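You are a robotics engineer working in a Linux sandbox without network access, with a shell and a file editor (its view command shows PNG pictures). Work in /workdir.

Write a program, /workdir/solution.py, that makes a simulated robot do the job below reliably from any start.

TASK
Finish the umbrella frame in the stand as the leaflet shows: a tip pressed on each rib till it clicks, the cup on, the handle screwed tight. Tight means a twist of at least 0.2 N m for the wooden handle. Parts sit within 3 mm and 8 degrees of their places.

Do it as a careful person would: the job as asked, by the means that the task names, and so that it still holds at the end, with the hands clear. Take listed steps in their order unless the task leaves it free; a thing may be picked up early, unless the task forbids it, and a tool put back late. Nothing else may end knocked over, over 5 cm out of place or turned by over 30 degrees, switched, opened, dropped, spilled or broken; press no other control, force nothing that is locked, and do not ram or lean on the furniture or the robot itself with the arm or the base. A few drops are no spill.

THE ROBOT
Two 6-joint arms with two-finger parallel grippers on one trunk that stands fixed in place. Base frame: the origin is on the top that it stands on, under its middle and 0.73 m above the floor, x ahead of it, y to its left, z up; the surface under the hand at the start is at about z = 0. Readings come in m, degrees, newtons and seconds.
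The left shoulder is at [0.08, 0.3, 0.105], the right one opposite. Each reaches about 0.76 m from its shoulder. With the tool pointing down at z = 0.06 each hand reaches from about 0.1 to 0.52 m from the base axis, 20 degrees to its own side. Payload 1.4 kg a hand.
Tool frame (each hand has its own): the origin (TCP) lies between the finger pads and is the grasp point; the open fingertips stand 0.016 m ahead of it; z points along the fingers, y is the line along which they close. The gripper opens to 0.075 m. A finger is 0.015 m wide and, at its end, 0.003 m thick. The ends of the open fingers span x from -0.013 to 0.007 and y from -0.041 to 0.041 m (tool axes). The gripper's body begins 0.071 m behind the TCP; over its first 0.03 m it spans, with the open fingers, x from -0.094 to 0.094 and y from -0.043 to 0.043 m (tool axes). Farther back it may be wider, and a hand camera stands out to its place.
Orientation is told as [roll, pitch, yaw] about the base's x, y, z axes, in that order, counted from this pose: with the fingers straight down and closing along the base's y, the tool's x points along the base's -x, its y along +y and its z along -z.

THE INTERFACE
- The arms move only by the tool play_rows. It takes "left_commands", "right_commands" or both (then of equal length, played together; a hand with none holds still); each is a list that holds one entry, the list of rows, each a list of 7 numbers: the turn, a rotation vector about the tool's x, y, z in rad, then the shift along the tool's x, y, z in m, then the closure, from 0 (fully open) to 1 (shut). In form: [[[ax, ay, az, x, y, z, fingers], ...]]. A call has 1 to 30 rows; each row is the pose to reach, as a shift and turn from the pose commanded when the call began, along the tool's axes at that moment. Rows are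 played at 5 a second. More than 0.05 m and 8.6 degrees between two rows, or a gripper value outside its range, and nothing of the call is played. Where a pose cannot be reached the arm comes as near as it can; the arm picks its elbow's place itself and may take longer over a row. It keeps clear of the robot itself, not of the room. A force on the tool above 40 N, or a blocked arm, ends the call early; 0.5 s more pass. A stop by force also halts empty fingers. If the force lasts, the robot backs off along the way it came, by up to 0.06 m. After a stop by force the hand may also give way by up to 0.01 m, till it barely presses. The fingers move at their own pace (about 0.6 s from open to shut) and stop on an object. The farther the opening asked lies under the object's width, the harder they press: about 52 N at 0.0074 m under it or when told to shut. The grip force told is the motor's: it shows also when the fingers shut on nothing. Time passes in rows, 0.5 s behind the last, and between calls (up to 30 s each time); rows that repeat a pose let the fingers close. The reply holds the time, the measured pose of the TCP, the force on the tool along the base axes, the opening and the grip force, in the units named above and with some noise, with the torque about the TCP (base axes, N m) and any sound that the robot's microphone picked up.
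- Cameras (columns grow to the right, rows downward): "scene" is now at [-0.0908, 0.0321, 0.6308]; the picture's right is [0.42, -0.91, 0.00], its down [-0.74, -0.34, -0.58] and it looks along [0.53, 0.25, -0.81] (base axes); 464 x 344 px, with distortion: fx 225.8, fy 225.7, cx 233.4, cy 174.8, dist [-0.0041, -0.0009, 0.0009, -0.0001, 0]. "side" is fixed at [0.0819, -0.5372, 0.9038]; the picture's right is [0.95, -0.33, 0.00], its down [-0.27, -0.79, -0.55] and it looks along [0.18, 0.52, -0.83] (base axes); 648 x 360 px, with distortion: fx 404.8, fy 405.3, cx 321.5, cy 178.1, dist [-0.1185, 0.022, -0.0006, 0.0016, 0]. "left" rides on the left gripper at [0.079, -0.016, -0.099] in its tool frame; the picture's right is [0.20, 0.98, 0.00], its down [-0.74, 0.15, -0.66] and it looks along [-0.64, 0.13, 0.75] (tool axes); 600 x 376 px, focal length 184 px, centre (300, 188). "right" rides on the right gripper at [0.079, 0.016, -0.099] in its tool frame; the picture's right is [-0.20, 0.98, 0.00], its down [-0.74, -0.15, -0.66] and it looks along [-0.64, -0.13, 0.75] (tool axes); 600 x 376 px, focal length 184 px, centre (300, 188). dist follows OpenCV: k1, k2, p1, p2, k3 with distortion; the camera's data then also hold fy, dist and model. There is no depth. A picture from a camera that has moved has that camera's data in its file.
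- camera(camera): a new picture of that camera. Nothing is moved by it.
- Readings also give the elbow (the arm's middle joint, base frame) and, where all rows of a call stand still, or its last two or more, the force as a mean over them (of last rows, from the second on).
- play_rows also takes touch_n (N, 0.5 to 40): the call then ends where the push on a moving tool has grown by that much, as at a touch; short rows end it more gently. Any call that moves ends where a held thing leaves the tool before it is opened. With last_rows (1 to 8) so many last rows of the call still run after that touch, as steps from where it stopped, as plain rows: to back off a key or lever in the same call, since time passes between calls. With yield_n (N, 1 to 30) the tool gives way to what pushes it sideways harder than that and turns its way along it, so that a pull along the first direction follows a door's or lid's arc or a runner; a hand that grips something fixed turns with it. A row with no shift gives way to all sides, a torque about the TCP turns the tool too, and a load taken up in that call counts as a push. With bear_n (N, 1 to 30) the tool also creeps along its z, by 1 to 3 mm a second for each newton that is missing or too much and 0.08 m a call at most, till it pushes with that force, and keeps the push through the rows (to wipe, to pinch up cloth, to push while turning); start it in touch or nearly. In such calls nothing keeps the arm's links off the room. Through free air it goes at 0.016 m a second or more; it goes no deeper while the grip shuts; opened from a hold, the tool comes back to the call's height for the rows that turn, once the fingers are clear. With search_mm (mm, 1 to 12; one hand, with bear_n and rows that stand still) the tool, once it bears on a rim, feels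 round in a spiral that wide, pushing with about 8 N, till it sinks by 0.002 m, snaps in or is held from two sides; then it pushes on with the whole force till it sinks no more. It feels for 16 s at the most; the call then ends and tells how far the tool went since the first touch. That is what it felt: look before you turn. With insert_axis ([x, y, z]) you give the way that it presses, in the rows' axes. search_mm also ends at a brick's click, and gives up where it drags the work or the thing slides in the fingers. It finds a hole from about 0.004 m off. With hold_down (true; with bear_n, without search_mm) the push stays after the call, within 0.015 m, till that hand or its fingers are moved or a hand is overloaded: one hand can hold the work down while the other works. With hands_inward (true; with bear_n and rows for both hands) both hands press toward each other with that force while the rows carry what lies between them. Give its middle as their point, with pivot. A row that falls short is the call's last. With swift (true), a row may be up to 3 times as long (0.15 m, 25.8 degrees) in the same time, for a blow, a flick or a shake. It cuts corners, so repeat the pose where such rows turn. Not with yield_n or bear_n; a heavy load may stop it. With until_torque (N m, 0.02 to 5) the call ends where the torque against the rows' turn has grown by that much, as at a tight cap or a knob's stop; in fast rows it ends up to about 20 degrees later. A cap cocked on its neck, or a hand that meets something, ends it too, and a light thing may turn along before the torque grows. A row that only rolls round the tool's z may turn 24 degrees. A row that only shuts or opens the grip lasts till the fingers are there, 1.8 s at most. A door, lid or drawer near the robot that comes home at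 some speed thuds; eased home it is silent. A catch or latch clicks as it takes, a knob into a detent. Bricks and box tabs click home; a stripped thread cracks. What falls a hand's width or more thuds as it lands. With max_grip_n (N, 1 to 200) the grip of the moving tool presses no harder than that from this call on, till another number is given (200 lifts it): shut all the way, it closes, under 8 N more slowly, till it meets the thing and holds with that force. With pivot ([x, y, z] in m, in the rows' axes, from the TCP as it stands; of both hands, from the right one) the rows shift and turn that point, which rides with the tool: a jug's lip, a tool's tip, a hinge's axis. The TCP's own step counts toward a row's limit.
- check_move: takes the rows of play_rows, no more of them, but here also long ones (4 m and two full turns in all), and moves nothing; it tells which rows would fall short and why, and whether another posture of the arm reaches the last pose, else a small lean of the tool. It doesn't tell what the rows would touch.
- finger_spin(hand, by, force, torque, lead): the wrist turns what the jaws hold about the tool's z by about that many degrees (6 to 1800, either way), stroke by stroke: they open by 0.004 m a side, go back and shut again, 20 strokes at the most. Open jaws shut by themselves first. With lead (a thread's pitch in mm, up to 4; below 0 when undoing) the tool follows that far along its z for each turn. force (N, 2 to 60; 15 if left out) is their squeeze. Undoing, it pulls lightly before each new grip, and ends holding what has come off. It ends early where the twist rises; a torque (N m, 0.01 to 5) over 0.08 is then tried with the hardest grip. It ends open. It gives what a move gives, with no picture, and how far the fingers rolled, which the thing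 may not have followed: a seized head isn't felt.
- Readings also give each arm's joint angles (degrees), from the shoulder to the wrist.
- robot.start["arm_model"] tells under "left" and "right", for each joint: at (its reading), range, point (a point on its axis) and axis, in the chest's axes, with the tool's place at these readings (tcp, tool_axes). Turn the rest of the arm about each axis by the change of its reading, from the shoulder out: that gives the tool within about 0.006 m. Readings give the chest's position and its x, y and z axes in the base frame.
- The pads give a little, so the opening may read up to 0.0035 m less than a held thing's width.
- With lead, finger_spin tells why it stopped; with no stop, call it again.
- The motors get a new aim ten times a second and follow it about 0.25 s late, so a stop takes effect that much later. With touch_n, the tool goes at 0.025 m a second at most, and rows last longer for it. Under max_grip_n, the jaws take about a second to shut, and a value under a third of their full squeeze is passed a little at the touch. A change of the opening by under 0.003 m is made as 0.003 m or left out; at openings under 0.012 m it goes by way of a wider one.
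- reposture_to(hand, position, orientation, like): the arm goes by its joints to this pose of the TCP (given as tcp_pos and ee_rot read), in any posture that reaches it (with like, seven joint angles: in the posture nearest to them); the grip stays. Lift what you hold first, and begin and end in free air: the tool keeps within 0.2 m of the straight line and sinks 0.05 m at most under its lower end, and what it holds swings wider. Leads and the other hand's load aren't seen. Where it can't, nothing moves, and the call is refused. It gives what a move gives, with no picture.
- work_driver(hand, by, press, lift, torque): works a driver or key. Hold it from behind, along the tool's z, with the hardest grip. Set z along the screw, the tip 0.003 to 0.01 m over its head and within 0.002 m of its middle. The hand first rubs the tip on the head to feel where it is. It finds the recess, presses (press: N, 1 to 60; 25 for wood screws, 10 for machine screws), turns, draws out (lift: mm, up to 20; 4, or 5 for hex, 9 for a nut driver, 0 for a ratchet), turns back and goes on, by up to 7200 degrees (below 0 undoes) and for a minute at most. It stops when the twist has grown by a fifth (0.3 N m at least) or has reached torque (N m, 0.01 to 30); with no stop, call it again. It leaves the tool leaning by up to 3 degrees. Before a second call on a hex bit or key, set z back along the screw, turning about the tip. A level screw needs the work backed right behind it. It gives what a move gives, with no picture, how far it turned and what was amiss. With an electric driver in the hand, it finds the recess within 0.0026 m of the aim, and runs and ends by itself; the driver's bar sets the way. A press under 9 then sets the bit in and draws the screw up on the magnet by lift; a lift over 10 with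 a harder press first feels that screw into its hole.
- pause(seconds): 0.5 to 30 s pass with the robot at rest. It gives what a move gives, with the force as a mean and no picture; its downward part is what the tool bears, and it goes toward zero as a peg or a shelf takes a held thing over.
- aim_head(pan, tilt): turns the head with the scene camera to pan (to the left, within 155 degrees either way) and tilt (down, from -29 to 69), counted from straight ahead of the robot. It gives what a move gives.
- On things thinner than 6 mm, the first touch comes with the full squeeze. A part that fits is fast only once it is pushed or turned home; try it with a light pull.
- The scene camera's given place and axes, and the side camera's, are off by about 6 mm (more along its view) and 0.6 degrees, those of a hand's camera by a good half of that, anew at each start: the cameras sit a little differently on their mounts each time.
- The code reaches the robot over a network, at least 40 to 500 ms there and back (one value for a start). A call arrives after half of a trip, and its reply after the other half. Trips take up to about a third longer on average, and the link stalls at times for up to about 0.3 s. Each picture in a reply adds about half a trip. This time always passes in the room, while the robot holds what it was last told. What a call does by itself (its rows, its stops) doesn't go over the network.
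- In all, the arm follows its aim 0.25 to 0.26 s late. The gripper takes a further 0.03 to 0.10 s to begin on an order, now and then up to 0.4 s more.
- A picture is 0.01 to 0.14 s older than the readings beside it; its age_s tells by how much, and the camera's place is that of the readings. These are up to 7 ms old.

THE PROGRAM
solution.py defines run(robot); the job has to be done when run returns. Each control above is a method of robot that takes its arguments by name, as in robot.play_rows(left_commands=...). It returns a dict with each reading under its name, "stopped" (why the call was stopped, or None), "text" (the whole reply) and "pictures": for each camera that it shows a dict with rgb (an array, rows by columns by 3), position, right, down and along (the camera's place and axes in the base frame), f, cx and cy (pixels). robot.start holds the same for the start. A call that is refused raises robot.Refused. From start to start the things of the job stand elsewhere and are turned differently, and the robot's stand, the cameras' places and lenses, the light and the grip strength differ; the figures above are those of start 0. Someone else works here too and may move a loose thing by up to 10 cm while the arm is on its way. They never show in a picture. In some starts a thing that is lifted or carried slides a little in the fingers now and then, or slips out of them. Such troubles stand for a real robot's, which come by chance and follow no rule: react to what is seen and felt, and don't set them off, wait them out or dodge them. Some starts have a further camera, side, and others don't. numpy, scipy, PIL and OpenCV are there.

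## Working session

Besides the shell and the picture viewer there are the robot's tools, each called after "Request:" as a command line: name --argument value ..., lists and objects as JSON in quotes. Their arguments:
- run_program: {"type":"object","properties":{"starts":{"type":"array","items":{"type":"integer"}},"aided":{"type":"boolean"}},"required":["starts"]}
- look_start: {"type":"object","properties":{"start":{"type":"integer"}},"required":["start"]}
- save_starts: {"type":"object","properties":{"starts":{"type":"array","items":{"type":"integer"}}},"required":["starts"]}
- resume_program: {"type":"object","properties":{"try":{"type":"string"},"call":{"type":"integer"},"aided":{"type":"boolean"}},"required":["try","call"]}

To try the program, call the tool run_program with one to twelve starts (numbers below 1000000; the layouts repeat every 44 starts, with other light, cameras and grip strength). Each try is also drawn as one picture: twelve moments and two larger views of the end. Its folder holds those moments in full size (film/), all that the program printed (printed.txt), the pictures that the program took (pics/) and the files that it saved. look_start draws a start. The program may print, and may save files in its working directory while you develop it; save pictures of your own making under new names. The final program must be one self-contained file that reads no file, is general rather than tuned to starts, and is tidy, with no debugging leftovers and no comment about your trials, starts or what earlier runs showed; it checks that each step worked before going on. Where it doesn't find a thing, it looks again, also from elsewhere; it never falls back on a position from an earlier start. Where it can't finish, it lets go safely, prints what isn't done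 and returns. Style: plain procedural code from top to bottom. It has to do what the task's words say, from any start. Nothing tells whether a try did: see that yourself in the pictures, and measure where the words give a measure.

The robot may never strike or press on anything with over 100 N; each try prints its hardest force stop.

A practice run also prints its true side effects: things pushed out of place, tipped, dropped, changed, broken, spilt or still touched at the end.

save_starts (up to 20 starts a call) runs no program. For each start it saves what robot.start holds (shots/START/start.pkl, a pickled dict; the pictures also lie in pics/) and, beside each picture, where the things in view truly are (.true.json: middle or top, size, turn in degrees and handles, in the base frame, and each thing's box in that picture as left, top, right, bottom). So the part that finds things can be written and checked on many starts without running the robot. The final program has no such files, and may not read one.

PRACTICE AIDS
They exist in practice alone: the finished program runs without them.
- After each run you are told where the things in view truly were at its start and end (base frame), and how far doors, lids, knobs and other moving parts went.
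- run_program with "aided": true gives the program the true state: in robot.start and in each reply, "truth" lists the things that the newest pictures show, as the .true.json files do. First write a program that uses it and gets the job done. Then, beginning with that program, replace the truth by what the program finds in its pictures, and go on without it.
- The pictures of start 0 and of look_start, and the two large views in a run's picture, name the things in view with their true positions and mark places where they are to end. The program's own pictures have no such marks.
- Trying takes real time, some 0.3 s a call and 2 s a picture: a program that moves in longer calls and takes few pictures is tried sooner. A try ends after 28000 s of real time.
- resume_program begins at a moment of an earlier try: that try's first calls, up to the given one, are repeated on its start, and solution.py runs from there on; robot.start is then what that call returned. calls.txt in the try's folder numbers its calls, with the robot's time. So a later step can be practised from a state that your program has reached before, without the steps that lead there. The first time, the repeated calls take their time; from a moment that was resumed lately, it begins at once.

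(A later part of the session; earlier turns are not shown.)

```bash
cd /workdir; ls; ls src dev runs; wc -l src/* dev/*.py; cat src/00_head.py src/10_kin.py
```

```text
dev
pics
runs
shots
solution.py
src
start0
dev:
W.pkl
a.png
b.png
body.py
cal.pkl
cal1.py
common.py
core0.py
devlib.py
e1.py
e2.py
e3.py
e4.py
e5.py
fing.py
fit0.py
fit1.py
fit2.py
fit3.py
geo.py
kin.py
sheet.py
t1.py
t10.py
t11.py
t2.py
t3.py
t4.py
t5.py
t6.py
t7.py
t8.py
t9.py
vis.py

runs:
003_start0
004_start0
005_start0
005_start4
005_start7
006_start0
007_start0
008_start0
009_start0
010_start0
011_start0
012_start0
013_start0
014_start0
015_start0
016_start0

src:
00_head.py
10_kin.py
20_shapes.py
30_move.py
   49 src/00_head.py
  161 src/10_kin.py
  171 src/20_shapes.py
  212 src/30_move.py
   71 dev/body.py
   32 dev/cal1.py
   37 dev/common.py
  251 dev/core0.py
   76 dev/devlib.py
   25 dev/e1.py
   27 dev/e2.py
   21 dev/e3.py
   15 dev/e4.py
   22 dev/e5.py
   39 dev/fing.py
   40 dev/fit0.py
   60 dev/fit1.py
   15 dev/fit2.py
   17 dev/fit3.py
   25 dev/geo.py
   69 dev/kin.py
   15 dev/sheet.py
   18 dev/t1.py
   18 dev/t10.py
   20 dev/t11.py
   12 dev/t2.py
    9 dev/t3.py
    9 dev/t4.py
    5 dev/t5.py
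   14 dev/t6.py
   23 dev/t7.py
   16 dev/t8.py
   15 dev/t9.py
  200 dev/vis.py
 1809 total
"""Finishes the umbrella frame: eight tips pressed on the ribs, the cup on the stud, the handle screwed tight.

The stand serves as the measuring frame: each arm is calibrated on pictures of it, and while one hand
brings a part the other hand's camera watches from the side. Lengths are in metres, angles in radians.
"""
import itertools
import math
import pickle, builtins, time  #dbg

import cv2
import numpy as np
from scipy.optimize import least_squares
from scipy.sparse.csgraph import dijkstra
from scipy.spatial.distance import cdist
from scipy.spatial.transform import Rotation

LINK = {}   # the robot and its last readings
ARM = {}    # for each side: commanded pose, opening, calibration, camera mount, what it holds
WORLD = {}  # the stand, wall, leaflet, boards and loose parts, as last seen

UP = np.array([0.0, 0.0, 1.0])
SIGN = {"left": 1.0, "right": -1.0}
OTHER = {"left": "right", "right": "left"}
DEG = math.pi / 180
RANDOM = np.random.default_rng(0)
np.set_printoptions(precision=4, suppress=True, linewidth=200)  #dbg
DBG = {"log": [], "file": None, "t0": time.time()}  #dbg
def log(*a):  #dbg
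    if DBG["file"] is None: DBG["file"] = open("log.txt", "w")  #dbg
    builtins.print("[%d %.0fs]" % (len(DBG["log"]) - 1, LINK.get("reply", {}).get("t", 0)), *a, file=DBG["file"], flush=True)  #dbg
def mm(v):  #dbg
    return np.round(np.array(v) * 1000, 1)  #dbg
def note(tag, r):  #dbg
    import copy  #dbg
    d = {k: v for k, v in r.items() if k != "pictures"}  #dbg
    d["tag"] = tag  #dbg
    d["state"] = pickle.dumps((ARM, {k: v for k, v in WORLD.items() if k != "views"}))  #dbg
    d["pictures"] = {c: dict(p) for c, p in r.get("pictures", {}).items()}  #dbg
    if "truth" in r: DBG["truth"] = r["truth"]  #dbg
    DBG["log"].append(d)  #dbg
def dump():  #dbg
    log("real time", round(time.time() - DBG["t0"]), "cpu", round(time.process_time()))  #dbg
    pickle.dump(DBG["log"], open("log.pkl", "wb"))  #dbg
    pickle.dump((ARM, {k: v for k, v in WORLD.items() if k != "views"}), open("state.pkl", "wb"))  #dbg
def truth(name, near):  #dbg
    ts = [t for t in DBG.get("truth", []) if name in t["name"] and "board" not in t["name"] and "leaflet" not in t["name"] and (name == "cup" or "cup" not in t["name"])]  #dbg
    if not ts: return None  #dbg
    t = min(ts, key=lambda t: np.linalg.norm(np.array(t["centre"]) - near))  #dbg
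    return t["centre"], t["yaw"], t["tilt"]  #dbg


# ---------------------------------------------------------------- rotations and kinematics

DOWN_POSE = np.diag([-1.0, 1.0, -1.0])
BASE_X, BASE_Y, SHOULDER_OUT, SHOULDER_Z = 0.06, 0.3, 0.02, 0.105
UPPER, FORE, FORE_BEND, WRIST = 0.264, 0.2522, 13.76 * DEG, 0.0739
TCP_FROM_WRIST = np.array([0.044, 0.0, 0.1663])
LIMITS = np.radians([[-148, 173], [-88, 118], [2, 175], [-88, 88], [2, 178], [-118, 118]])
STIFFNESS = np.array([80.0, 80, 80, 10, 10, 10])
FRICTION_LAG = np.radians([0.45, 0.85, 1.05, 1.1, 0.8, 0.8])
BACKLASH = np.radians([0.2, 0.06, 0.06, 0.06, 0.05, 0.05])
CAL_SIGMA = np.r_[np.radians([1, 1, 1.5, 2.5, 2.5, 3]), 0.008, 0.008, 0.002, [0.0015] * 3]


def rot(v):
    return cv2.Rodrigues(np.asarray(v, float))[0]


def rotvec(R):
    return Rotation.from_matrix(R).as_rotvec()


def rx(a):
    c, s = math.cos(a), math.sin(a)
    return np.array([[1, 0, 0], [0, c, -s], [0, s, c]])


def ry(a):
    c, s = math.cos(a), math.sin(a)
    return np.array([[c, 0, s], [0, 1, 0], [-s, 0, c]])


def rz(a):
    c, s = math.cos(a), math.sin(a)
    return np.array([[c, -s, 0], [s, c, 0], [0, 0, 1]])


def norm(v):
    return float(np.linalg.norm(v))


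def unit(v):
    return np.asarray(v, float) / (norm(v) + 1e-12)


def heading(yaw):
    return np.array([math.cos(yaw), math.sin(yaw), 0.0])


def yaw_of(v):
    return math.atan2(v[1], v[0])


def angle_between(a, b):
    return math.atan2(norm(np.cross(a, b)), float(a @ b))


def turn_onto(a, b):
    """The least rotation that takes direction a to direction b."""
    return rot(unit(np.cross(a, b)) * angle_between(a, b))


def tool_axes(yaw, lean):
    """Tool axes with level jaws and the fingers leaning from straight down toward the heading yaw."""
    return rz(yaw) @ ry(-lean) @ DOWN_POSE


def arm_base(side):
    return np.array([BASE_X, SIGN[side] * BASE_Y, 0.0])


def chain(side, q):
    """Shoulder, elbow, wrist, the crossing of the last two axes, the fifth axis, the TCP and the tool's axes."""
    s = SIGN[side]
    R = rz(-s * q[0])
    shoulder = arm_base(side) + UP * SHOULDER_Z + R[:, 0] * SHOULDER_OUT
    elbow = shoulder + (R @ ry(q[1]))[:, 2] * UPPER
    wrist = elbow + (R @ ry(q[1] + q[2] - FORE_BEND))[:, 2] * FORE
    R = R @ ry(q[1] + q[2] + q[3])
    cross = wrist + R[:, 2] * WRIST
    axes = R @ rx(-s * (q[4] - math.pi / 2)) @ rz(-s * q[5])
    return shoulder, elbow, wrist, cross, R[:, 0], cross + axes @ TCP_FROM_WRIST, axes


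def fk(side, q):
    return chain(side, q)[5:]


def ik(side, p, R):
    s = SIGN[side]
    w = p - R @ TCP_FROM_WRIST - arm_base(side) - UP * SHOULDER_Z
    M = rz(-yaw_of(w)) @ R
    pitch = math.atan2(M[0, 2], M[2, 2]) % (2 * math.pi)
    u = math.hypot(w[0], w[1]) - SHOULDER_OUT - WRIST * math.sin(pitch)
    v = w[2] - WRIST * math.cos(pitch)
    c = (u * u + v * v - UPPER ** 2 - FORE ** 2) / (2 * UPPER * FORE)
    if abs(c) > 1:
        return None
    bend = math.acos(c)
    q2 = math.atan2(u, v) - math.atan2(FORE * math.sin(bend), UPPER + FORE * c)
    q3 = bend + FORE_BEND
    q5 = math.pi / 2 + s * math.asin(max(-1.0, min(1.0, M[1, 2])))
    return np.array([-s * yaw_of(w), q2, q3, pitch - q2 - q3, q5, -s * math.atan2(M[1, 0], M[1, 1])])


def slack(q):
    """How far the joints are from their ends, from a stretched elbow and from the wrist's dead point."""
    if q is None:
        return -1.0
    return float(min((q - LIMITS[:, 0]).min(), (LIMITS[:, 1] - q).min(), q[2] - 30 * DEG, 72 * DEG - abs(q[4] - math.pi / 2)))


def jacobian(side, q, point):
    """Shift of a point of the tool, and turn of the tool, for each joint's turn."""
    p, R = fk(side, q)
    steps = [fk(side, q + d) for d in np.eye(6) * 1e-6]
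    return np.array([np.r_[p2 - p + (R2 - R) @ point, rotvec(R2 @ R.T)] for p2, R2 in steps]).T / 1e-6


def true_pose(side, q, cal=None):
    """Where the tool truly is at these joint readings: with joint, base and tool offsets."""
    cal = ARM[side]["cal"] if cal is None else cal
    p, R = fk(side, q + cal[:6])
    return p + cal[6:9] + R @ cal[9:], R


def joints_for(side, p, R):
    cal = ARM[side]["cal"]
    q = ik(side, p - cal[6:9] - R @ cal[9:], R)
    return None if q is None else q - cal[:6]


def read_pose(side):
    reply = LINK["reply"]
    turn = Rotation.from_euler("xyz", reply[side + "_ee_rot"], degrees=True).as_matrix()
    return np.array(reply[side + "_tcp_pos"], float), turn @ DOWN_POSE


def commanded(side):
    return ik(side, *ARM[side]["command"])


def joints_now(side):
    q = ik(side, *read_pose(side))
    return q - BACKLASH * np.tanh((commanded(side) - q) / 0.004)


def tool(side):
    return true_pose(side, joints_now(side))


def calibrate(side):
    """Fits the arm's offsets to the tool poses that its camera has measured on the stand."""
    def misfit(cal):
        rows = []
        for q, p, R in ARM[side]["seen"]:
            pm, Rm = true_pose(side, q, cal)
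            rows.append(np.r_[(pm - p) / 0.001, rotvec(Rm @ R.T) / 0.006])
        return np.r_[np.ravel(rows), cal / CAL_SIGMA]
    ARM[side]["cal"] = least_squares(misfit, ARM[side]["cal"], loss="soft_l1", f_scale=1.5, x_scale=CAL_SIGMA, max_nfev=15).x
```

```bash
cd /workdir; cat src/20_shapes.py src/30_move.py
```

```text
# ---------------------------------------------------------------- the things' shapes

# The stand, about the middle of its foot.
FOOT_R, FOOT_H = 0.072, 0.014
RING_OUT, RING_IN, RING_TOP, RING_BOTTOM = 0.0667, 0.0528, 0.1567, 0.1512
RIB_CIRCLE, RIB_R, RIB_TOP = 0.06, 0.0013, 0.185
POST_CIRCLE, POST_R = 0.063, 0.0028
SHAFT_R, COLLAR_TOP, STUD_TOP = 0.0037, 0.19, 0.21

# The parts are turned bodies. Heights count along the axis from the end that goes onto the frame.
# walls: (height, radius) to (height, radius), number of points; rims: height, radius, the way it faces;
# ball: height, radius; grip: height and width where the fingers take it; fill: balls (height, radius) that fill it.
SHAPES = {
    "tip": dict(height=0.027, walls=[(0.0005, 0.0043, 0.011, 0.0043, 7), (0.0128, 0.0041, 0.015, 0.0036, 2)],
                rims=[(0.0, 0.0043, -1)], ball=(0.0212, 0.0057), grip=(0.0212, 0.0114),
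                fill=[(0.003, 0.0046), (0.008, 0.0046), (0.013, 0.0046), (0.0212, 0.0058)], seat=0.173),
    "cup": dict(height=0.016, walls=[(0.002, 0.019, 0.013, 0.019, 4)],
                rims=[(0.0, 0.019, -1), (0.016, 0.018, 1)], ball=None, grip=(0.009, 0.038),
                fill=[(0.008, 0.02)], seat=0.175),
    "handle": dict(height=0.062, walls=[(0.002, 0.012, 0.044, 0.016, 9)],
                   rims=[(0.0, 0.012, -1)], ball=(0.046, 0.016), grip=(0.04, 0.031),
                   fill=[(0.01, 0.014), (0.022, 0.015), (0.034, 0.016), (0.046, 0.0165)], seat=0.191),
}
BOARD_SIZES, BOARD_TOP = ((0.2, 0.12), (0.15, 0.08)), 0.012
LEAFLET_WIDTH, LEAFLET_DEPTH, LEAFLET_HEIGHT, LEAFLET_LEAN = 0.42, 0.2, 0.268, 26 * DEG


def finger_balls():
    """Balls (x, y beyond the pad, z, radius) that fill a finger, in tool axes."""
    balls = []
    for z, thick in ((0.0145, 0.003), (0.009, 0.0036), (0.002, 0.0046), (-0.006, 0.006), (-0.015, 0.008),
                     (-0.026, 0.013), (-0.04, 0.02), (-0.055, 0.024)):
        front, back = 0.0065 - thick / 2, -0.002 - (0.0145 - z) * 1.02 + 0.6 * (thick - 0.003) * (z > -0.05)
        balls += [(x, thick / 2, z, thick / 2) for x in np.linspace(front, back, 2 + int((front - back) / 0.013))]
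    return np.array(balls)


FINGER = finger_balls()
FINGER_END = np.array([[0.006, 0.0, 0.016], [-0.003, 0.0, 0.016]])
PALM = np.array([(x, y, -0.074, 0.017) for x in (-0.081, -0.044, -0.007) for y in (-0.035, 0, 0.035)]
                + [(-0.044, 0, z, 0.036) for z in (-0.105, -0.135, -0.17)]
                + [(x, 0.016 * x / 0.08, -0.113 + 0.07 * x, 0.009) for x in (0.0, 0.016, 0.032, 0.048, 0.064)]
                + [(0.087, y, -0.106, 0.018) for y in (0.008, 0.024)])
HAND_BALLS = 2 * len(FINGER) + len(PALM)


def rib_top(k):
    return WORLD["stand"] + RIB_CIRCLE * heading(k * math.pi / 4) + UP * RIB_TOP


def part_balls(kind, base, axis):
    fill = np.array(SHAPES[kind]["fill"])
    return np.c_[base + fill[:, :1] * axis, fill[:, 1]]


def point_of(part, height):
    return part["base"] + height * part["axis"]


def middle_of(part):
    return point_of(part, SHAPES[part["kind"]]["height"] / 2)


def arm_balls(side, q, opening, held=None):
    """Balls (x, y, z, radius) that fill an arm: the fingers, the hand, the links, and last what it holds."""
    cal = ARM[side]["cal"]
    shoulder, elbow, wrist, cross, fifth, tcp, R = chain(side, q + cal[:6])
    finger = FINGER + [0, opening / 2, 0, 0]
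    hand = np.vstack([finger, finger * [1, -1, 1, 1], PALM * [1, -SIGN[side], 1, 1]])
    knuckle = elbow - 0.06 * (rz(-SIGN[side] * q[0]) @ ry(q[1] + q[2]))[:, 0]
    t = np.linspace(0, 1, 6)[:, None]
    links = np.vstack([cross - 0.062 * fifth, (wrist + cross) / 2, wrist + t * (knuckle - wrist), elbow + t * (shoulder - elbow)])
    balls = [np.c_[tcp + (hand[:, :3] + cal[9:]) @ R.T + cal[6:9], hand[:, 3]], np.c_[links + cal[6:9], np.full(len(links), 0.048)]]
    if held:
        balls.append(part_balls(held["kind"], tcp + cal[6:9] + R @ (held["base"] + cal[9:]), R @ held["axis"]))
    return np.vstack(balls)


def solid(normals, points):
    """A convex solid as 14 planes (outward normal, offset)."""
    planes = [np.r_[n, n @ p] for n, p in zip(normals, points)]
    return np.array(planes + planes[:1] * (14 - len(planes)))


def block(centre, yaw, length, width, top):
    a, b = heading(yaw), heading(yaw + math.pi / 2)
    return solid([a, -a, b, -b, UP], [centre + a * length / 2, centre - a * length / 2, centre + b * width / 2, centre - b * width / 2, UP * top])


def drum(centre, radius, top):
    sides = [heading(k * 2 * math.pi / 13) for k in range(13)]
    return solid(sides + [UP], [centre + radius * n for n in sides] + [UP * top])


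def leaflet_solid():
    corner, yaw = WORLD["leaflet"]
    back, along = heading(yaw), heading(yaw - math.pi / 2)
    face = -back * math.cos(LEAFLET_LEAN) + UP * math.sin(LEAFLET_LEAN)
    return solid([face, back, -along, along, UP],
                 [corner, corner + back * LEAFLET_DEPTH, corner, corner + along * LEAFLET_WIDTH, UP * LEAFLET_HEIGHT])


def board_under(point, margin=0.0):
    for board in WORLD["boards"]:
        local = rz(-board["yaw"]) @ (point - board["centre"])
        if abs(local[0]) < board["size"][0] / 2 + margin and abs(local[1]) < board["size"][1] / 2 + margin:
            return board
    return None


def support_under(point):
    if norm((point - WORLD["stand"])[:2]) < FOOT_R:
        return FOOT_H
    return BOARD_TOP if board_under(point) else 0.0


def frame_balls(skip=None):
    """The ribs, the stud and what is already on them; skip names a rib's number or "stud"."""
    balls = []
    for k in range(8):
        if k != skip:
            balls.append([(*(rib_top(k) - UP * d), 0.002) for d in (0.002, 0.008, 0.014, 0.02)])
            if k in WORLD["tipped"]:
                balls.append(part_balls("tip", rib_top(k) + UP * (SHAPES["tip"]["seat"] - RIB_TOP), UP))
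    if skip != "stud":
        balls.append([(*(WORLD["stand"] + UP * z), r) for z, r in ((0.166, 0.008), (0.183, 0.009), (0.196, 0.005), (0.206, 0.005))])
        balls += [part_balls(kind, WORLD["stand"] + UP * SHAPES[kind]["seat"], UP) for kind in WORLD["on stud"]]
    return np.vstack(balls)


def obstacles(side, skip=None, floor=None, other_arm=True):
    """What this arm has to keep clear of, as solids and balls; without skip, and without solids no higher than floor."""
    solids = [(0.0, solid([UP], [0 * UP])), (1.0, drum(np.zeros(3), 0.07, 0.09))]
    for s in SIGN:
        solids += [(1.0, drum(arm_base(s), 0.04, 0.07)), (0.011, block(arm_base(s), 0.0, 0.072, 0.2, 0.011))]
    balls = [[(-0.005 - 0.2 * z, 0.0, z, 0.05) for z in np.arange(0.08, 0.66, 0.05)]]
    if "stand" in WORLD:
        solids += [(FOOT_H, drum(WORLD["stand"], FOOT_R, FOOT_H)), (1.0, drum(WORLD["stand"], RING_OUT, RING_TOP))]
        solids += [(1.0, leaflet_solid()), (1.0, solid([heading(math.pi)], [heading(0) * WORLD["wall"]]))]
        solids += [(BOARD_TOP, block(b["centre"], b["yaw"], *b["size"], BOARD_TOP)) for b in WORLD["boards"]]
        balls += [board_pegs(b) for b in WORLD["boards"]] + [frame_balls(skip)]
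        balls += [part_balls(p["kind"], p["base"], p["axis"]) for p in WORLD["parts"] if p is not skip]
    if other_arm:
        arm = arm_balls(OTHER[side], joints_now(OTHER[side]), ARM[OTHER[side]]["opening"])
        balls.append(np.vstack([arm[:2 * len(FINGER):4], arm[2 * len(FINGER):]]) + [0, 0, 0, 0.02])
    return np.array([s for top, s in solids if floor is None or top > floor + 0.002]), np.vstack(balls)


def board_pegs(board):
    if board["size"] == BOARD_SIZES[0]:
        spots = [(x, y, 0.018, 0.002) for x in (-0.075, -0.025, 0.025, 0.075) for y in (-0.03, 0.03)]
    else:
        spots = [(0.04, 0.0, 0.019, 0.006)]
    return np.array([(*(board["centre"] + rz(board["yaw"]) @ s[:3]), s[3]) for s in spots])


def gaps(balls, room):
    """Each ball's distance from the nearest obstacle."""
    solids, others = room
    to_solids = (balls[:, :3] @ solids[..., :3].reshape(-1, 3).T - solids[..., 3].ravel()).reshape(len(balls), len(solids), -1)
    to_balls = cdist(balls[:, :3], others[:, :3]) - others[:, 3]
    return np.minimum(to_solids.max(2).min(1), to_balls.min(1)) - balls[:, 3]


def clearance(side, q, opening, room, held=None):
    balls = arm_balls(side, q, opening, held)
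    hand, upper_arm = balls[:HAND_BALLS], balls[HAND_BALLS + 9:HAND_BALLS + 14]
    own = (cdist(hand[:, :3], upper_arm[:, :3]).min(1) - hand[:, 3]).min() - 0.045
    return min(float(gaps(np.delete(balls, [HAND_BALLS + 12, HAND_BALLS + 13], 0), room).min()), own)


# ---------------------------------------------------------------- moving

WIDEST = 0.075
WIGGLE = np.radians([1.6, 2.4, 2.8, 2.8, 2.4, 2.4])


def rows_to(side, poses):
    p0, R0 = ARM[side]["command"]
    closure = min(1.0, max(0.0, 1 - ARM[side]["opening"] / WIDEST))
    return {side + "_commands": [[[*map(float, rotvec(R0.T @ R)), *map(float, R0.T @ (p - p0)), closure] for p, R in poses]]}


def take(reply):
    LINK["reply"] = reply
    LINK["heard"] += str(reply.get("heard", "")) + " "
    note("move", reply)  #dbg
    if reply.get("heard"): log("   HEARD", reply["heard"])  #dbg


def anchor(side, p, R):
    """Commands a pose in absolute terms, so that the commanded pose is known exactly."""
    turn = Rotation.from_matrix(R @ DOWN_POSE.T).as_euler("xyz", degrees=True)
    like = np.insert(np.degrees(ik(side, p, R)), 2, 0.0)
    try:
        reply = LINK["robot"].reposture_to(hand=side, position=[*map(float, p)], orientation=[*map(float, turn)], like=[*map(float, like)])
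    except LINK["robot"].Refused:
        log("   REFUSED anchor")  #dbg
        return
    ARM[side].update(command=(p, R), exact=not reply["stopped"])
    take(reply)


def play(side, poses, **options):
    """Plays the poses as rows; tells whether they all were played."""
    for i in range(0, len(poses), 30):
        batch = poses[i:i + 30]
        reply = LINK["robot"].play_rows(**rows_to(side, batch), **options)
        ARM[side]["command"] = batch[-1]
        take(reply)
        if reply["stopped"] or "out of reach" in reply["text"]:
            log("   STOP", reply["stopped"], [l for l in reply["text"].split("\n") if "reach" in l])  #dbg
            ARM[side]["command"] = read_pose(side)
            for arm in ARM.values():
                arm["exact"] = False
            if not reply["stopped"]:
                anchor(side, *read_pose(side))
            return False
    return True


def in_reach(side, poses):
    """Asks the robot whether it would play these poses."""
    poses = poses[::-math.ceil(len(poses) / 30)][::-1]
    try:
        reply = LINK["robot"].check_move(**rows_to(side, poses))
    except LINK["robot"].Refused:
        log("   REFUSED check")  #dbg
        return False
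    note("check", reply)  #dbg
    if "fall short" in reply["text"]: log("   CHECK", reply["text"])  #dbg
    return "fall short" not in reply["text"]


def joint_line(side, qa, qb, step=0.04, turn=8 * DEG):
    """Poses along a straight line in the joints, no farther apart than step and turn."""
    n = 1
    while True:
        poses = [fk(side, qa + (qb - qa) * k / n) for k in range(n + 1)]
        worst = max(max(norm(b[0] - a[0]) / step, norm(rotvec(a[1].T @ b[1])) / turn) for a, b in zip(poses, poses[1:]))
        if worst < 1:
            return poses[1:]
        n = max(n + 1, math.ceil(n * worst))


def through(side, points, **pace):
    """Poses from the present command through these joint values."""
    points = [commanded(side), *points]
    return [pose for qa, qb in zip(points, points[1:]) for pose in joint_line(side, qa, qb, **pace)]


def led(q, before):
    """The command that brings joints with friction from before to q."""
    return q + np.tanh((q - before) / 0.002) * FRICTION_LAG


def find_way(side, start, goal, room, refused):
    """Joint values to pass through on a short way that keeps clear of the room, or None."""
    arm = ARM[side]
    opening = max(arm["opening"], LINK["reply"][side + "_grip_width"])
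    ends = [(fk(side, q)[0], clearance(side, q, opening, room, arm["held"])) for q in (start, goal)]

    def free(q):
        p = fk(side, q)[0]
        need = min(0.022, *(0.8 * gap - 0.002 + 0.15 * norm(p - end) for end, gap in ends))
        return clearance(side, q, opening, room, arm["held"]) >= need

    def open_between(qa, qb):
        n = 2 + int(norm((qb - qa) * weights) / 0.012)
        return all(free(qa + (qb - qa) * t) for t in RANDOM.permutation(np.arange(1, n) / n))

    weights = np.array([0.45, 0.4, 0.35, 0.25, 0.18, 0.13])
    nodes, verdicts = [start, goal], {(0, 1): False} if refused else {}
    for spread in (0, 0.15, 0.3, 0.5, 0.7):
        if spread:
            for _ in range(40):
                q = start + (goal - start) * RANDOM.choice([0, 1, RANDOM.random()], p=[0.3, 0.3, 0.4])
                q = q + spread * (RANDOM.normal(size=6) * [0.8, 0.7, 0.7, 0.7, 0.7, 0.7] + [0, -0.7, -0.3, 0, 0, 0])
                if slack(q) > min(2 * DEG, slack(start), slack(goal)) and free(q):
                    nodes.append(q)
        cost = cdist(nodes * weights, nodes * weights) + 0.02
        for _ in range(60):
            for edge, is_open in verdicts.items():
                if not is_open:
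                    cost[edge] = cost[edge[::-1]] = 0
            length, before = dijkstra(cost, indices=0, return_predecessors=True)
            if not np.isfinite(length[1]):
                break
            way = [1]
            while way[0]:
                way.insert(0, before[way[0]])
            for edge in map(tuple, map(sorted, zip(way, way[1:]))):
                if edge not in verdicts:
                    verdicts[edge] = open_between(nodes[edge[0]], nodes[edge[1]])
                if not verdicts[edge]:
                    break
            else:
                return [nodes[i] for i in way[1:]]
    return None


def travel(side, goal, opening=None):
    """Takes the arm to these joint values by a way that keeps clear of everything; tells whether it arrived."""
    if opening is not None and opening != ARM[side]["opening"]:
        ARM[side]["opening"] = opening
    for attempt in range(4):
        start = joints_now(side)
        way = find_way(side, start, goal, obstacles(side), attempt > 0)
        if way is None:
            log("   NO WAY", side, np.degrees(goal))  #dbg
            return False
        points = [q for q in way[:-1] for _ in range(2)] + [led(goal, ([start] + way)[-2])] * 2
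        poses = through(side, points)
        if in_reach(side, poses):
            return play(side, poses)
    return False


def slide(side, p, R, step=0.012):
    """Takes the tool along a straight line."""
    p0, R0 = tool(side)
    turn = rotvec(R @ R0.T)
    n = math.ceil(max(norm(p - p0) / step, norm(turn) / (5 * DEG), 1))
    line = [joints_for(side, p0 + (p - p0) * k / n, rot(turn * k / n) @ R0) for k in range(n + 1)]
    if any(q is None for q in line):
        return False
    points = [led(q, before) for before, q in zip(line, line[1:])]
    return play(side, through(side, points + points[-1:]))


def settle(side, p, R, tolerance, tries=4):
    """Comes down on a pose again and again, each time aiming off by the last miss, as the joints stick."""
    goal = joints_for(side, p, R)
    lower = joints_for(side, p - UP * 0.005, R)
    if goal is None or lower is None:
        return False
    ways = np.where(np.abs(lower - goal) > 1e-4, np.sign(lower - goal), 1.0)
    aim = goal + ways * FRICTION_LAG
    for attempt in range(tries):
        back = aim - ways * WIGGLE
        if not play(side, through(side, [back, back, aim - 0.3 * ways * WIGGLE, aim, aim], step=0.02)):
            return False
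        miss = tool(side)[0] - p
        log("      settle", mm(miss))  #dbg
        if norm(miss[:2]) < tolerance and abs(miss[2]) < 0.002:
            break
        aim = aim + (goal - joints_now(side)) * (0.7 if attempt else 1.0)
    return True


def creep(side, shift, step=0.003):
    """Goes on by a small shift, keeping the lead that the command has over the joints."""
    p, R = tool(side)
    n = math.ceil(norm(shift) / step)
    line = [joints_for(side, p + shift * k / n, R) for k in range(n + 1)]
    if any(q is None for q in line):
        return False
    points = [commanded(side) + q - line[0] for q in line[1:]]
    return play(side, through(side, points + points[-1:]))


def bearing(side, q, point, force, torque=0.0):
    """The command under which soft joints at q push down at a point of the tool and twist about the vertical."""
    return q + jacobian(side, q + ARM[side]["cal"][:6], point).T @ np.array([0, 0, -force, 0, 0, torque]) / STIFFNESS


def grip(side, opening, **options):
    """Opens or shuts the fingers where they are; tells how wide they end."""
    ARM[side]["opening"] = opening
    play(side, [ARM[side]["command"]] * 3, **options)
    return LINK["reply"][side + "_grip_width"]


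def park(side):
    """Takes an arm out to its own side, high above the table."""
    goal = np.radians([-55, -38, 85, 60, 90, 0])
    if norm(goal - joints_now(side)) > 0.1 and not travel(side, goal, None if ARM[side]["held"] else WIDEST):
        return False
    if not ARM[side]["exact"]:
        anchor(side, *fk(side, goal))
    return True
```

```bash
cd /workdir; cat dev/vis.py dev/body.py
```

```text
def make_view(pic):
    rgb = np.asarray(pic["rgb"]).astype(np.float32)
    view = dict(rgb=rgb, p=np.array(pic["position"], float), f=np.array([pic["f"], pic.get("fy", pic["f"])], float),
                c=np.array([pic["cx"] - 0.5, pic["cy"] - 0.5]), dist=np.array(pic.get("dist", np.zeros(5)), float))
    u, _, vt = np.linalg.svd(np.array([pic["right"], pic["down"], pic["along"]], float).T)
    view["R"] = u @ vt
    view["soft"] = cv2.GaussianBlur(rgb, (0, 0), 0.6)
    return view

def project(view, pts):
    X = (np.asarray(pts, float) - view["p"]) @ view["R"]
    n = X[..., :2] / np.maximum(X[..., 2:], 1e-3)
    if view["dist"].any():
        k1, k2, p1, p2, k3 = view["dist"]
        x, y = n[..., 0], n[..., 1]
        r2 = np.minimum(x * x + y * y, 2.5)
        g = 1 + r2 * (k1 + r2 * (k2 + r2 * k3))
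        n = np.stack([x * g + 2 * p1 * x * y + p2 * (r2 + 2 * x * x), y * g + p1 * (r2 + 2 * y * y) + 2 * p2 * x * y], -1)
    return n * view["f"] + view["c"]

def ray(view, uv):
    n = (np.asarray(uv, float).reshape(-1, 2) - view["c"]) / view["f"]
    if view["dist"].any():
        n = cv2.undistortPoints(n[:, None], np.eye(3), view["dist"])[:, 0]
    d = np.c_[n, np.ones(len(n))] @ view["R"].T
    return (d / np.linalg.norm(d, axis=1, keepdims=True)).reshape(np.shape(uv)[:-1] + (3,))

def on_level(view, uv, z):
    d = ray(view, uv)
    return view["p"] + d * ((z - view["p"][2]) / np.minimum(d[..., 2:], -1e-3))

def sample(img, uv):
    uv = np.asarray(uv, np.float32)
    flat = uv.reshape(-1, uv.shape[-2], 2) if uv.ndim > 2 else uv[None]
    out = cv2.remap(img, flat[..., 0], flat[..., 1], cv2.INTER_LINEAR, borderMode=cv2.BORDER_REPLICATE)
    return out.reshape(uv.shape[:-1] + img.shape[2:])

def inside(view, uv, margin=3):
    h, w = view["rgb"].shape[:2]
    return (uv[..., 0] > margin) & (uv[..., 0] < w - 1 - margin) & (uv[..., 1] > margin) & (uv[..., 1] < h - 1 - margin)

def normals(view, pts, tans):
    uv = project(view, pts)
    t = project(view, pts + tans * 1e-4) - uv
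    t /= np.linalg.norm(t, axis=1, keepdims=True) + 1e-12
    return uv, np.c_[-t[:, 1], t[:, 0]]

STAND = dict(Ro=0.0667, Ri=0.0528, zt=0.1567, zb=0.1512, Rr=0.060, ztop=0.185, rr=0.0013, Rp=0.063, rp=0.0028, Rb=0.072, hb=0.014, zc=0.19, rs=0.0037)

def stand_sites(eye, G=STAND):
    """points, tangents, half widths (0: a step edge), group; in the stand's frame"""
    out = []
    def add(p, t, w, g):
        p = np.atleast_2d(p)
        out.append(np.c_[p, np.broadcast_to(t, p.shape), np.full(len(p), w), np.full(len(p), g)])
    a = np.radians(np.arange(2.5, 360, 5))
    out_dir = np.c_[np.cos(a), np.sin(a), 0 * a]
    tan = np.c_[-np.sin(a), np.cos(a), 0 * a]
    reach = out_dir @ eye
    for g, (R, z, ok) in enumerate([(G["Ro"], G["zt"], reach < G["Ro"]), (G["Ro"], G["zb"], reach > G["Ro"]),
                                    (G["Ri"], G["zt"], reach > G["Ri"]), (G["Ri"], G["zb"], reach < G["Ri"] - 0.02),
                                    (G["Rb"], G["hb"], reach < G["Rb"]), (G["Rb"], 0.0, reach > G["Rb"]),
                                    (G["Ro"], G["zt"], reach > G["Ro"] + 0.02), (G["Ri"], G["zt"], reach < G["Ri"] - 0.02)]):
        add(out_dir[ok] * R + UP * z, tan[ok], 0, g)
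    for k in range(8):
        foot = G["Rr"] * np.array([math.cos(k * math.pi / 4), math.sin(k * math.pi / 4), 0])
        add(foot + np.linspace(G["zt"] + 0.003, G["ztop"] - 0.003, 7)[:, None] * UP, UP, G["rr"], 10 + k)
    for k in range(4):
        foot = G["Rp"] * np.array([math.cos((k + 0.25) * math.pi / 2), math.sin((k + 0.25) * math.pi / 2), 0])
        across = unit(np.cross(UP, eye - foot))
        for s in (-1, 1):
            add(foot + s * G["rp"] * across + np.linspace(0.025, G["zb"] - 0.01, 10)[:, None] * UP, UP, 0, 20 + k)
    across = unit(np.cross(UP, eye))
    for s in (-1, 1):
        add(s * G["rs"] * across + np.linspace(0.170, 0.182, 3)[:, None] * UP, UP, 0, 30)
    S = np.vstack(out)
    return S

def ring_hides(eye, pts, G=STAND):
    hid = np.zeros(len(pts), bool)
    for z in (G["zt"], G["zb"]):
        t = (z - eye[2]) / (pts[:, 2] - eye[2] + 1e-9)
        r = np.hypot(*(eye[:2] + t[:, None] * (pts[:, :2] - eye[:2])).T)
        hid |= (t > 0) & (t < 0.93) & (r > G["Ri"] - 0.002) & (r < G["Ro"] + 0.002)
    return hid

STEPS = np.arange(-10, 10.01, 0.5)
def measure(view, pts, tans, half, sigma):
    uv, n = normals(view, pts, tans)
    t = np.c_[n[:, 1], -n[:, 0]]
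    grid = uv[:, None] + STEPS[None, :, None] * n[:, None]
    prof = (sample(view["soft"], grid) + sample(view["soft"], grid + 0.7 * t[:, None]) + sample(view["soft"], grid - 0.7 * t[:, None])) / 3
    resp = np.zeros(prof.shape[:2])
    resp[:, 1:-1] = np.sqrt(((prof[:, 2:] - prof[:, :-2]) ** 2).mean(2))
    grey = prof.mean(2)
    wide = np.clip(np.round((half * view["f"][0] / np.linalg.norm(pts - view["p"], axis=1) + 1.0) * 2).astype(int), 3, 8)
    for i in np.nonzero(half > 0)[0]:
        w, g = wide[i], grey[i]
        resp[i] = 0
        resp[i, w:-w] = np.maximum(np.minimum(g[2 * w:], g[:-2 * w]) - g[w:-w], 0) * 0.3 + np.maximum((g[2 * w:] + g[:-2 * w]) / 2 - g[w:-w], 0) * 0.3
    peak = np.zeros(resp.shape, bool)
    peak[:, 1:-1] = (resp[:, 1:-1] >= resp[:, 2:]) & (resp[:, 1:-1] > resp[:, :-2])
    strength = resp / (resp + 6)
    score = peak * strength * np.exp(-0.5 * (STEPS / sigma) ** 2)
    k = np.clip(score.argmax(1), 1, len(STEPS) - 2)
    i = np.arange(len(k))
    a, b, c = resp[i, k - 1], resp[i, k], resp[i, k + 1]
    off = STEPS[k] + 0.25 * np.clip((a - c) / np.minimum(a - 2 * b + c, -1e-6), -1, 1)
    w = strength[i, k] ** 2 * (score[i, k] > 0.01) * inside(view, uv)
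    return uv + off[:, None] * n, n, w

def coarse_shift(view, pts, tans, reach):
    if "tensor" not in view:
        gx, gy = (cv2.Sobel(view["soft"], cv2.CV_32F, *d, ksize=3) / 8 for d in ((1, 0), (0, 1)))
        a, b, m = (gx * gx - gy * gy).mean(2), (2 * gx * gy).mean(2), (gx * gx + gy * gy).mean(2)
        view["tensor"] = cv2.GaussianBlur(np.dstack([a, b]) / (m + 16)[..., None], (0, 0), 1.2)
    uv, n = normals(view, pts, tans)
    ok = inside(view, uv, 0)
    pad = cv2.copyMakeBorder(view["tensor"], reach, reach, reach, reach, cv2.BORDER_CONSTANT)
    score = np.zeros((2 * reach + 1, 2 * reach + 1))
    for (u, v), (nx, ny) in zip(np.round(uv[ok]).astype(int), n[ok]):
        score += pad[v:v + 2 * reach + 1, u:u + 2 * reach + 1] @ np.array([nx * nx - ny * ny, 2 * nx * ny])
    v, u = np.unravel_index(score.argmax(), score.shape)
    return np.array([u - reach, v - reach], float), score.max() / max(ok.sum(), 1)

def gradients(view, pts, n):
    """How many pixels each site moves along its normal for a metre's shift of its point."""
    X = (pts - view["p"]) @ view["R"]
    g = np.c_[n, -(n * X[:, :2]).sum(1) / X[:, 2]] * view["f"][0] / X[:, 2:]
    return g @ view["R"].T

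def moved(view, d):
    return dict(view, p=view["p"] + d[:3], R=rot(d[3:]) @ view["R"])

def refine_view(view, prior, sig_p, sig_r, sigmas, G=STAND):
    info = np.diag([sig_p ** -2] * 3 + [sig_r ** -2] * 3)
    for sigma in sigmas:
        S = stand_sites(view["p"], G)
        S = S[~ring_hides(view["p"], S[:, :3], G)]
        q, n, w = measure(view, S[:, :3], S[:, 3:6], S[:, 6], sigma)
        for _ in range(4):
            r = ((q - project(view, S[:, :3])) * n).sum(1)
            g = gradients(view, S[:, :3], n)
            J = np.c_[-g, np.cross(g, S[:, :3] - view["p"])]
            u = w / (1 + (r / (0.35 * sigma)) ** 2) / 0.6 ** 2
            back = np.r_[prior["p"] - view["p"], rotvec(prior["R"] @ view["R"].T)]
            view = moved(view, np.linalg.solve(J.T * u @ J + info, J.T @ (u * r) + info @ back))
    seen = inside(view, project(view, S[:, :3]))
    return view, float((w * np.exp(-(r / 0.5) ** 2)).sum() / max(seen.sum(), 60))

def locate_view(view, sig_p, sig_r, G=STAND):
    S = stand_sites(view["p"], G)
    S = S[~ring_hides(view["p"], S[:, :3], G)]
    aim = UP * 0.15 - view["p"]
    reach = int(view["f"][0] * 2.2 * math.hypot(sig_r, sig_p / np.linalg.norm(aim))) + 3
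    coarse_shift(view, S[:2, :3], S[:2, 3:6], 1)
    starts = []
    for near in (-1.2, 0, 1.2):
        for roll in ((-1.4, 0, 1.4) if sig_r > 0.02 else (0,)):
            v = moved(view, np.r_[unit(aim) * near * sig_p, unit(aim) * roll * sig_r])
            shift, score = coarse_shift(v, S[:, :3], S[:, 3:6], reach)
            u = project(v, UP * 0.15)
            starts.append((score, moved(v, np.r_[0, 0, 0, np.cross(ray(v, u + shift), ray(v, u))])))
    starts.sort(key=lambda s: -s[0])
    fits = [refine_view(v, view, sig_p, sig_r, (3, 2, 2, 1.5, 1, 1), G) for _, v in starts[:3]]
    return max(fits, key=lambda f: f[1])

def fit_sites(view, prior, sites_of, sig_p, sig_r, sigmas):
    info = np.diag([sig_p ** -2] * 3 + [sig_r ** -2] * 3)
    for sigma in sigmas:
        S = sites_of(view)
        q, n, w = measure(view, S[:, :3], S[:, 3:6], S[:, 6], sigma)
        for _ in range(4):
            r = ((q - project(view, S[:, :3])) * n).sum(1)
            g = gradients(view, S[:, :3], n)
            J = np.c_[-g, np.cross(g, S[:, :3] - view["p"])]
            u = w / (1 + (r / (0.35 * sigma)) ** 2) / 0.6 ** 2
            back = np.r_[prior["p"] - view["p"], rotvec(prior["R"] @ view["R"].T)]
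            view = moved(view, np.linalg.solve(J.T * u @ J + info, J.T @ (u * r) + info @ back))
    seen = inside(view, project(view, S[:, :3]))
    return view, float((w * np.exp(-(r / 0.5) ** 2)).sum() / max(seen.sum(), 60))

FINGER_EDGES = np.array([
    [6.2, -39.5, 13.2, 6.3, -43.5, -8.4], [5.9, -44.9, -13.5, 6.0, -60.4, -50.2], [6.2, -61.3, -52.5, 6.4, -61.5, -58.5],
    [3.6, -60.7, -60.3, -39.2, -61.0, -60.1], [-16.0, -37.5, 10.1, -69.9, -42.0, -38.0], [6.0, 39.9, 12.0, 6.3, 43.6, -10.8],
    [6.3, 45.1, -15.6, 5.9, 57.2, -43.2], [4.9, 60.3, -49.2, 5.3, 60.0, -65.5], [-24.9, 40.1, 3.6, -62.0, 45.3, -25.0],
    [-6.3, -28.6, -66.1, -6.9, -0.6, -66.0], [4.2, 5.8, -60.8, 4.7, 14.8, -61.0], [2.0, 60.4, -67.4, -18.6, 57.7, -67.1]]) / 1000

def fit_mount(view, side):
    ends = FINGER_EDGES.reshape(-1, 2, 3) * [1, SIGN[side], 1]
    S = np.array([np.r_[a + t * (b - a), unit(b - a), 0] for a, b in ends for t in np.linspace(0, 1, 8)])
    coarse_shift(view, S[:2, :3], S[:2, 3:6], 1)
    fits = []
    for near in (-0.005, 0, 0.005):
        v = moved(view, np.r_[view["R"][:, 2] * near, 0, 0, 0])
        shift, _ = coarse_shift(v, S[:, :3], S[:, 3:6], 18)
        v = moved(v, np.r_[-v["R"][:, :2] @ shift / v["f"][0] * 0.105, 0, 0, 0])
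        fits.append(fit_sites(v, view, lambda _: S, 0.003, 0.005, (4, 3, 2, 1.5, 1)))
    return max(fits, key=lambda f: f[1])

TIP = dict(height=0.027, walls=[(0.0005, 0.0043, 0.011, 0.0043, 7), (0.0128, 0.0041, 0.015, 0.0036, 2)], rims=[(0.0, 0.0043, -1)], ball=(0.0212, 0.0057))

def outline(eye, base, axis, shape):
    """Points on the outline of a turned body, with their tangents."""
    to_eye = unit(eye - base - axis * shape["height"] / 2)
    side = unit(np.cross(axis, to_eye))
    front = np.cross(side, axis)
    out = []
    for h0, r0, h1, r1, n in shape["walls"]:
        for s in (-1, 1):
            a, b = base + h0 * axis + s * r0 * side, base + h1 * axis + s * r1 * side
            out += [np.r_[a + t * (b - a), unit(b - a)] for t in np.linspace(0, 1, n)]
    for h, r, facing in shape["rims"]:
        centre = base + h * axis
        open_to_eye = facing * (eye - centre) @ axis > 0
        n = 7 if r < 0.01 else 13
        for a in np.linspace(0.35, math.pi - 0.35, n):
            for s in ((-1, 1) if open_to_eye and r > 0.01 else (-1,) if open_to_eye else (1,)):
                out.append(np.r_[centre + r * (math.cos(a) * side + s * math.sin(a) * front), -math.sin(a) * side + s * math.cos(a) * front])
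    if shape.get("ball"):
        h, r = shape["ball"]
        centre = base + h * axis
        up = np.cross(unit(eye - centre), side)
        for a in np.linspace(-2.1, 2.1, 17):
            out.append(np.r_[centre + r * (math.cos(a) * up + math.sin(a) * side), -math.sin(a) * up + math.cos(a) * side])
    return np.array(out)

def fit_body(views, base, axis, shape, info_p, sig_axis, sigmas, about=0.0, hidden=None):
    """Fits a turned body's place and axis to its outline in the views; the prior holds the point at height about."""
    point0, axis0 = base + about * axis, axis
    point = point0
    for sigma in sigmas:
        found = []
        for k, view in enumerate(views):
            S = outline(view["p"], point - about * axis, axis, shape)
            if hidden is not None:
                S = S[~hidden(view["p"], S[:, :3])]
            if len(S):
                found.append((view, S[:, :3] - point, *measure(view, S[:, :3], S[:, 3:], np.zeros(len(S)), sigma)))
        turn = np.eye(3)
        for _ in range(4):
            H = np.zeros((6, 6))
            H[:3, :3] = info_p
            H[3:, 3:] = np.eye(3) / sig_axis ** 2 + np.outer(axis, axis) * 1e8
            b = np.r_[info_p @ (point0 - point), np.cross(axis, axis0) / sig_axis ** 2]
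            scores = []
            for view, arms, q, n, w in found:
                arms = arms @ turn.T
                r = ((q - project(view, point + arms)) * n).sum(1)
                g = gradients(view, point + arms, n)
                J = np.c_[g, np.cross(arms, g)]
                u = w / (1 + (r / (0.4 * sigma)) ** 2) / 0.5 ** 2
                H += J.T * u @ J
                b += J.T @ (u * r)
                scores.append(float((w * np.exp(-(r / 0.6) ** 2)).mean()))
            d = np.linalg.solve(H, b)
            point, turn, axis = point + d[:3], rot(d[3:]) @ turn, rot(d[3:]) @ axis
    return point - about * axis, axis, scores

def finger_hides(p, R, width):
    """A test of which points the fingers of a tool at this pose hide from an eye."""
    def hidden(eye, pts):
        e, X = R.T @ (eye - p), (pts - p) @ R
        hid = np.zeros(len(pts), bool)
        for y in (-width / 2 - 0.002, width / 2 + 0.002, -width / 2 - 0.006, width / 2 + 0.006):
            t = (y - e[1]) / (X[:, 1] - e[1] + 1e-9)
            x, z = e[0] + t * (X[:, 0] - e[0]), e[2] + t * (X[:, 2] - e[2])
            hid |= (t > 0) & (t < 1) & (x < 0.008) & (z < 0.018) & (x > -0.015 - (0.016 - z) * 0.9)
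        return hid
    return hidden
```

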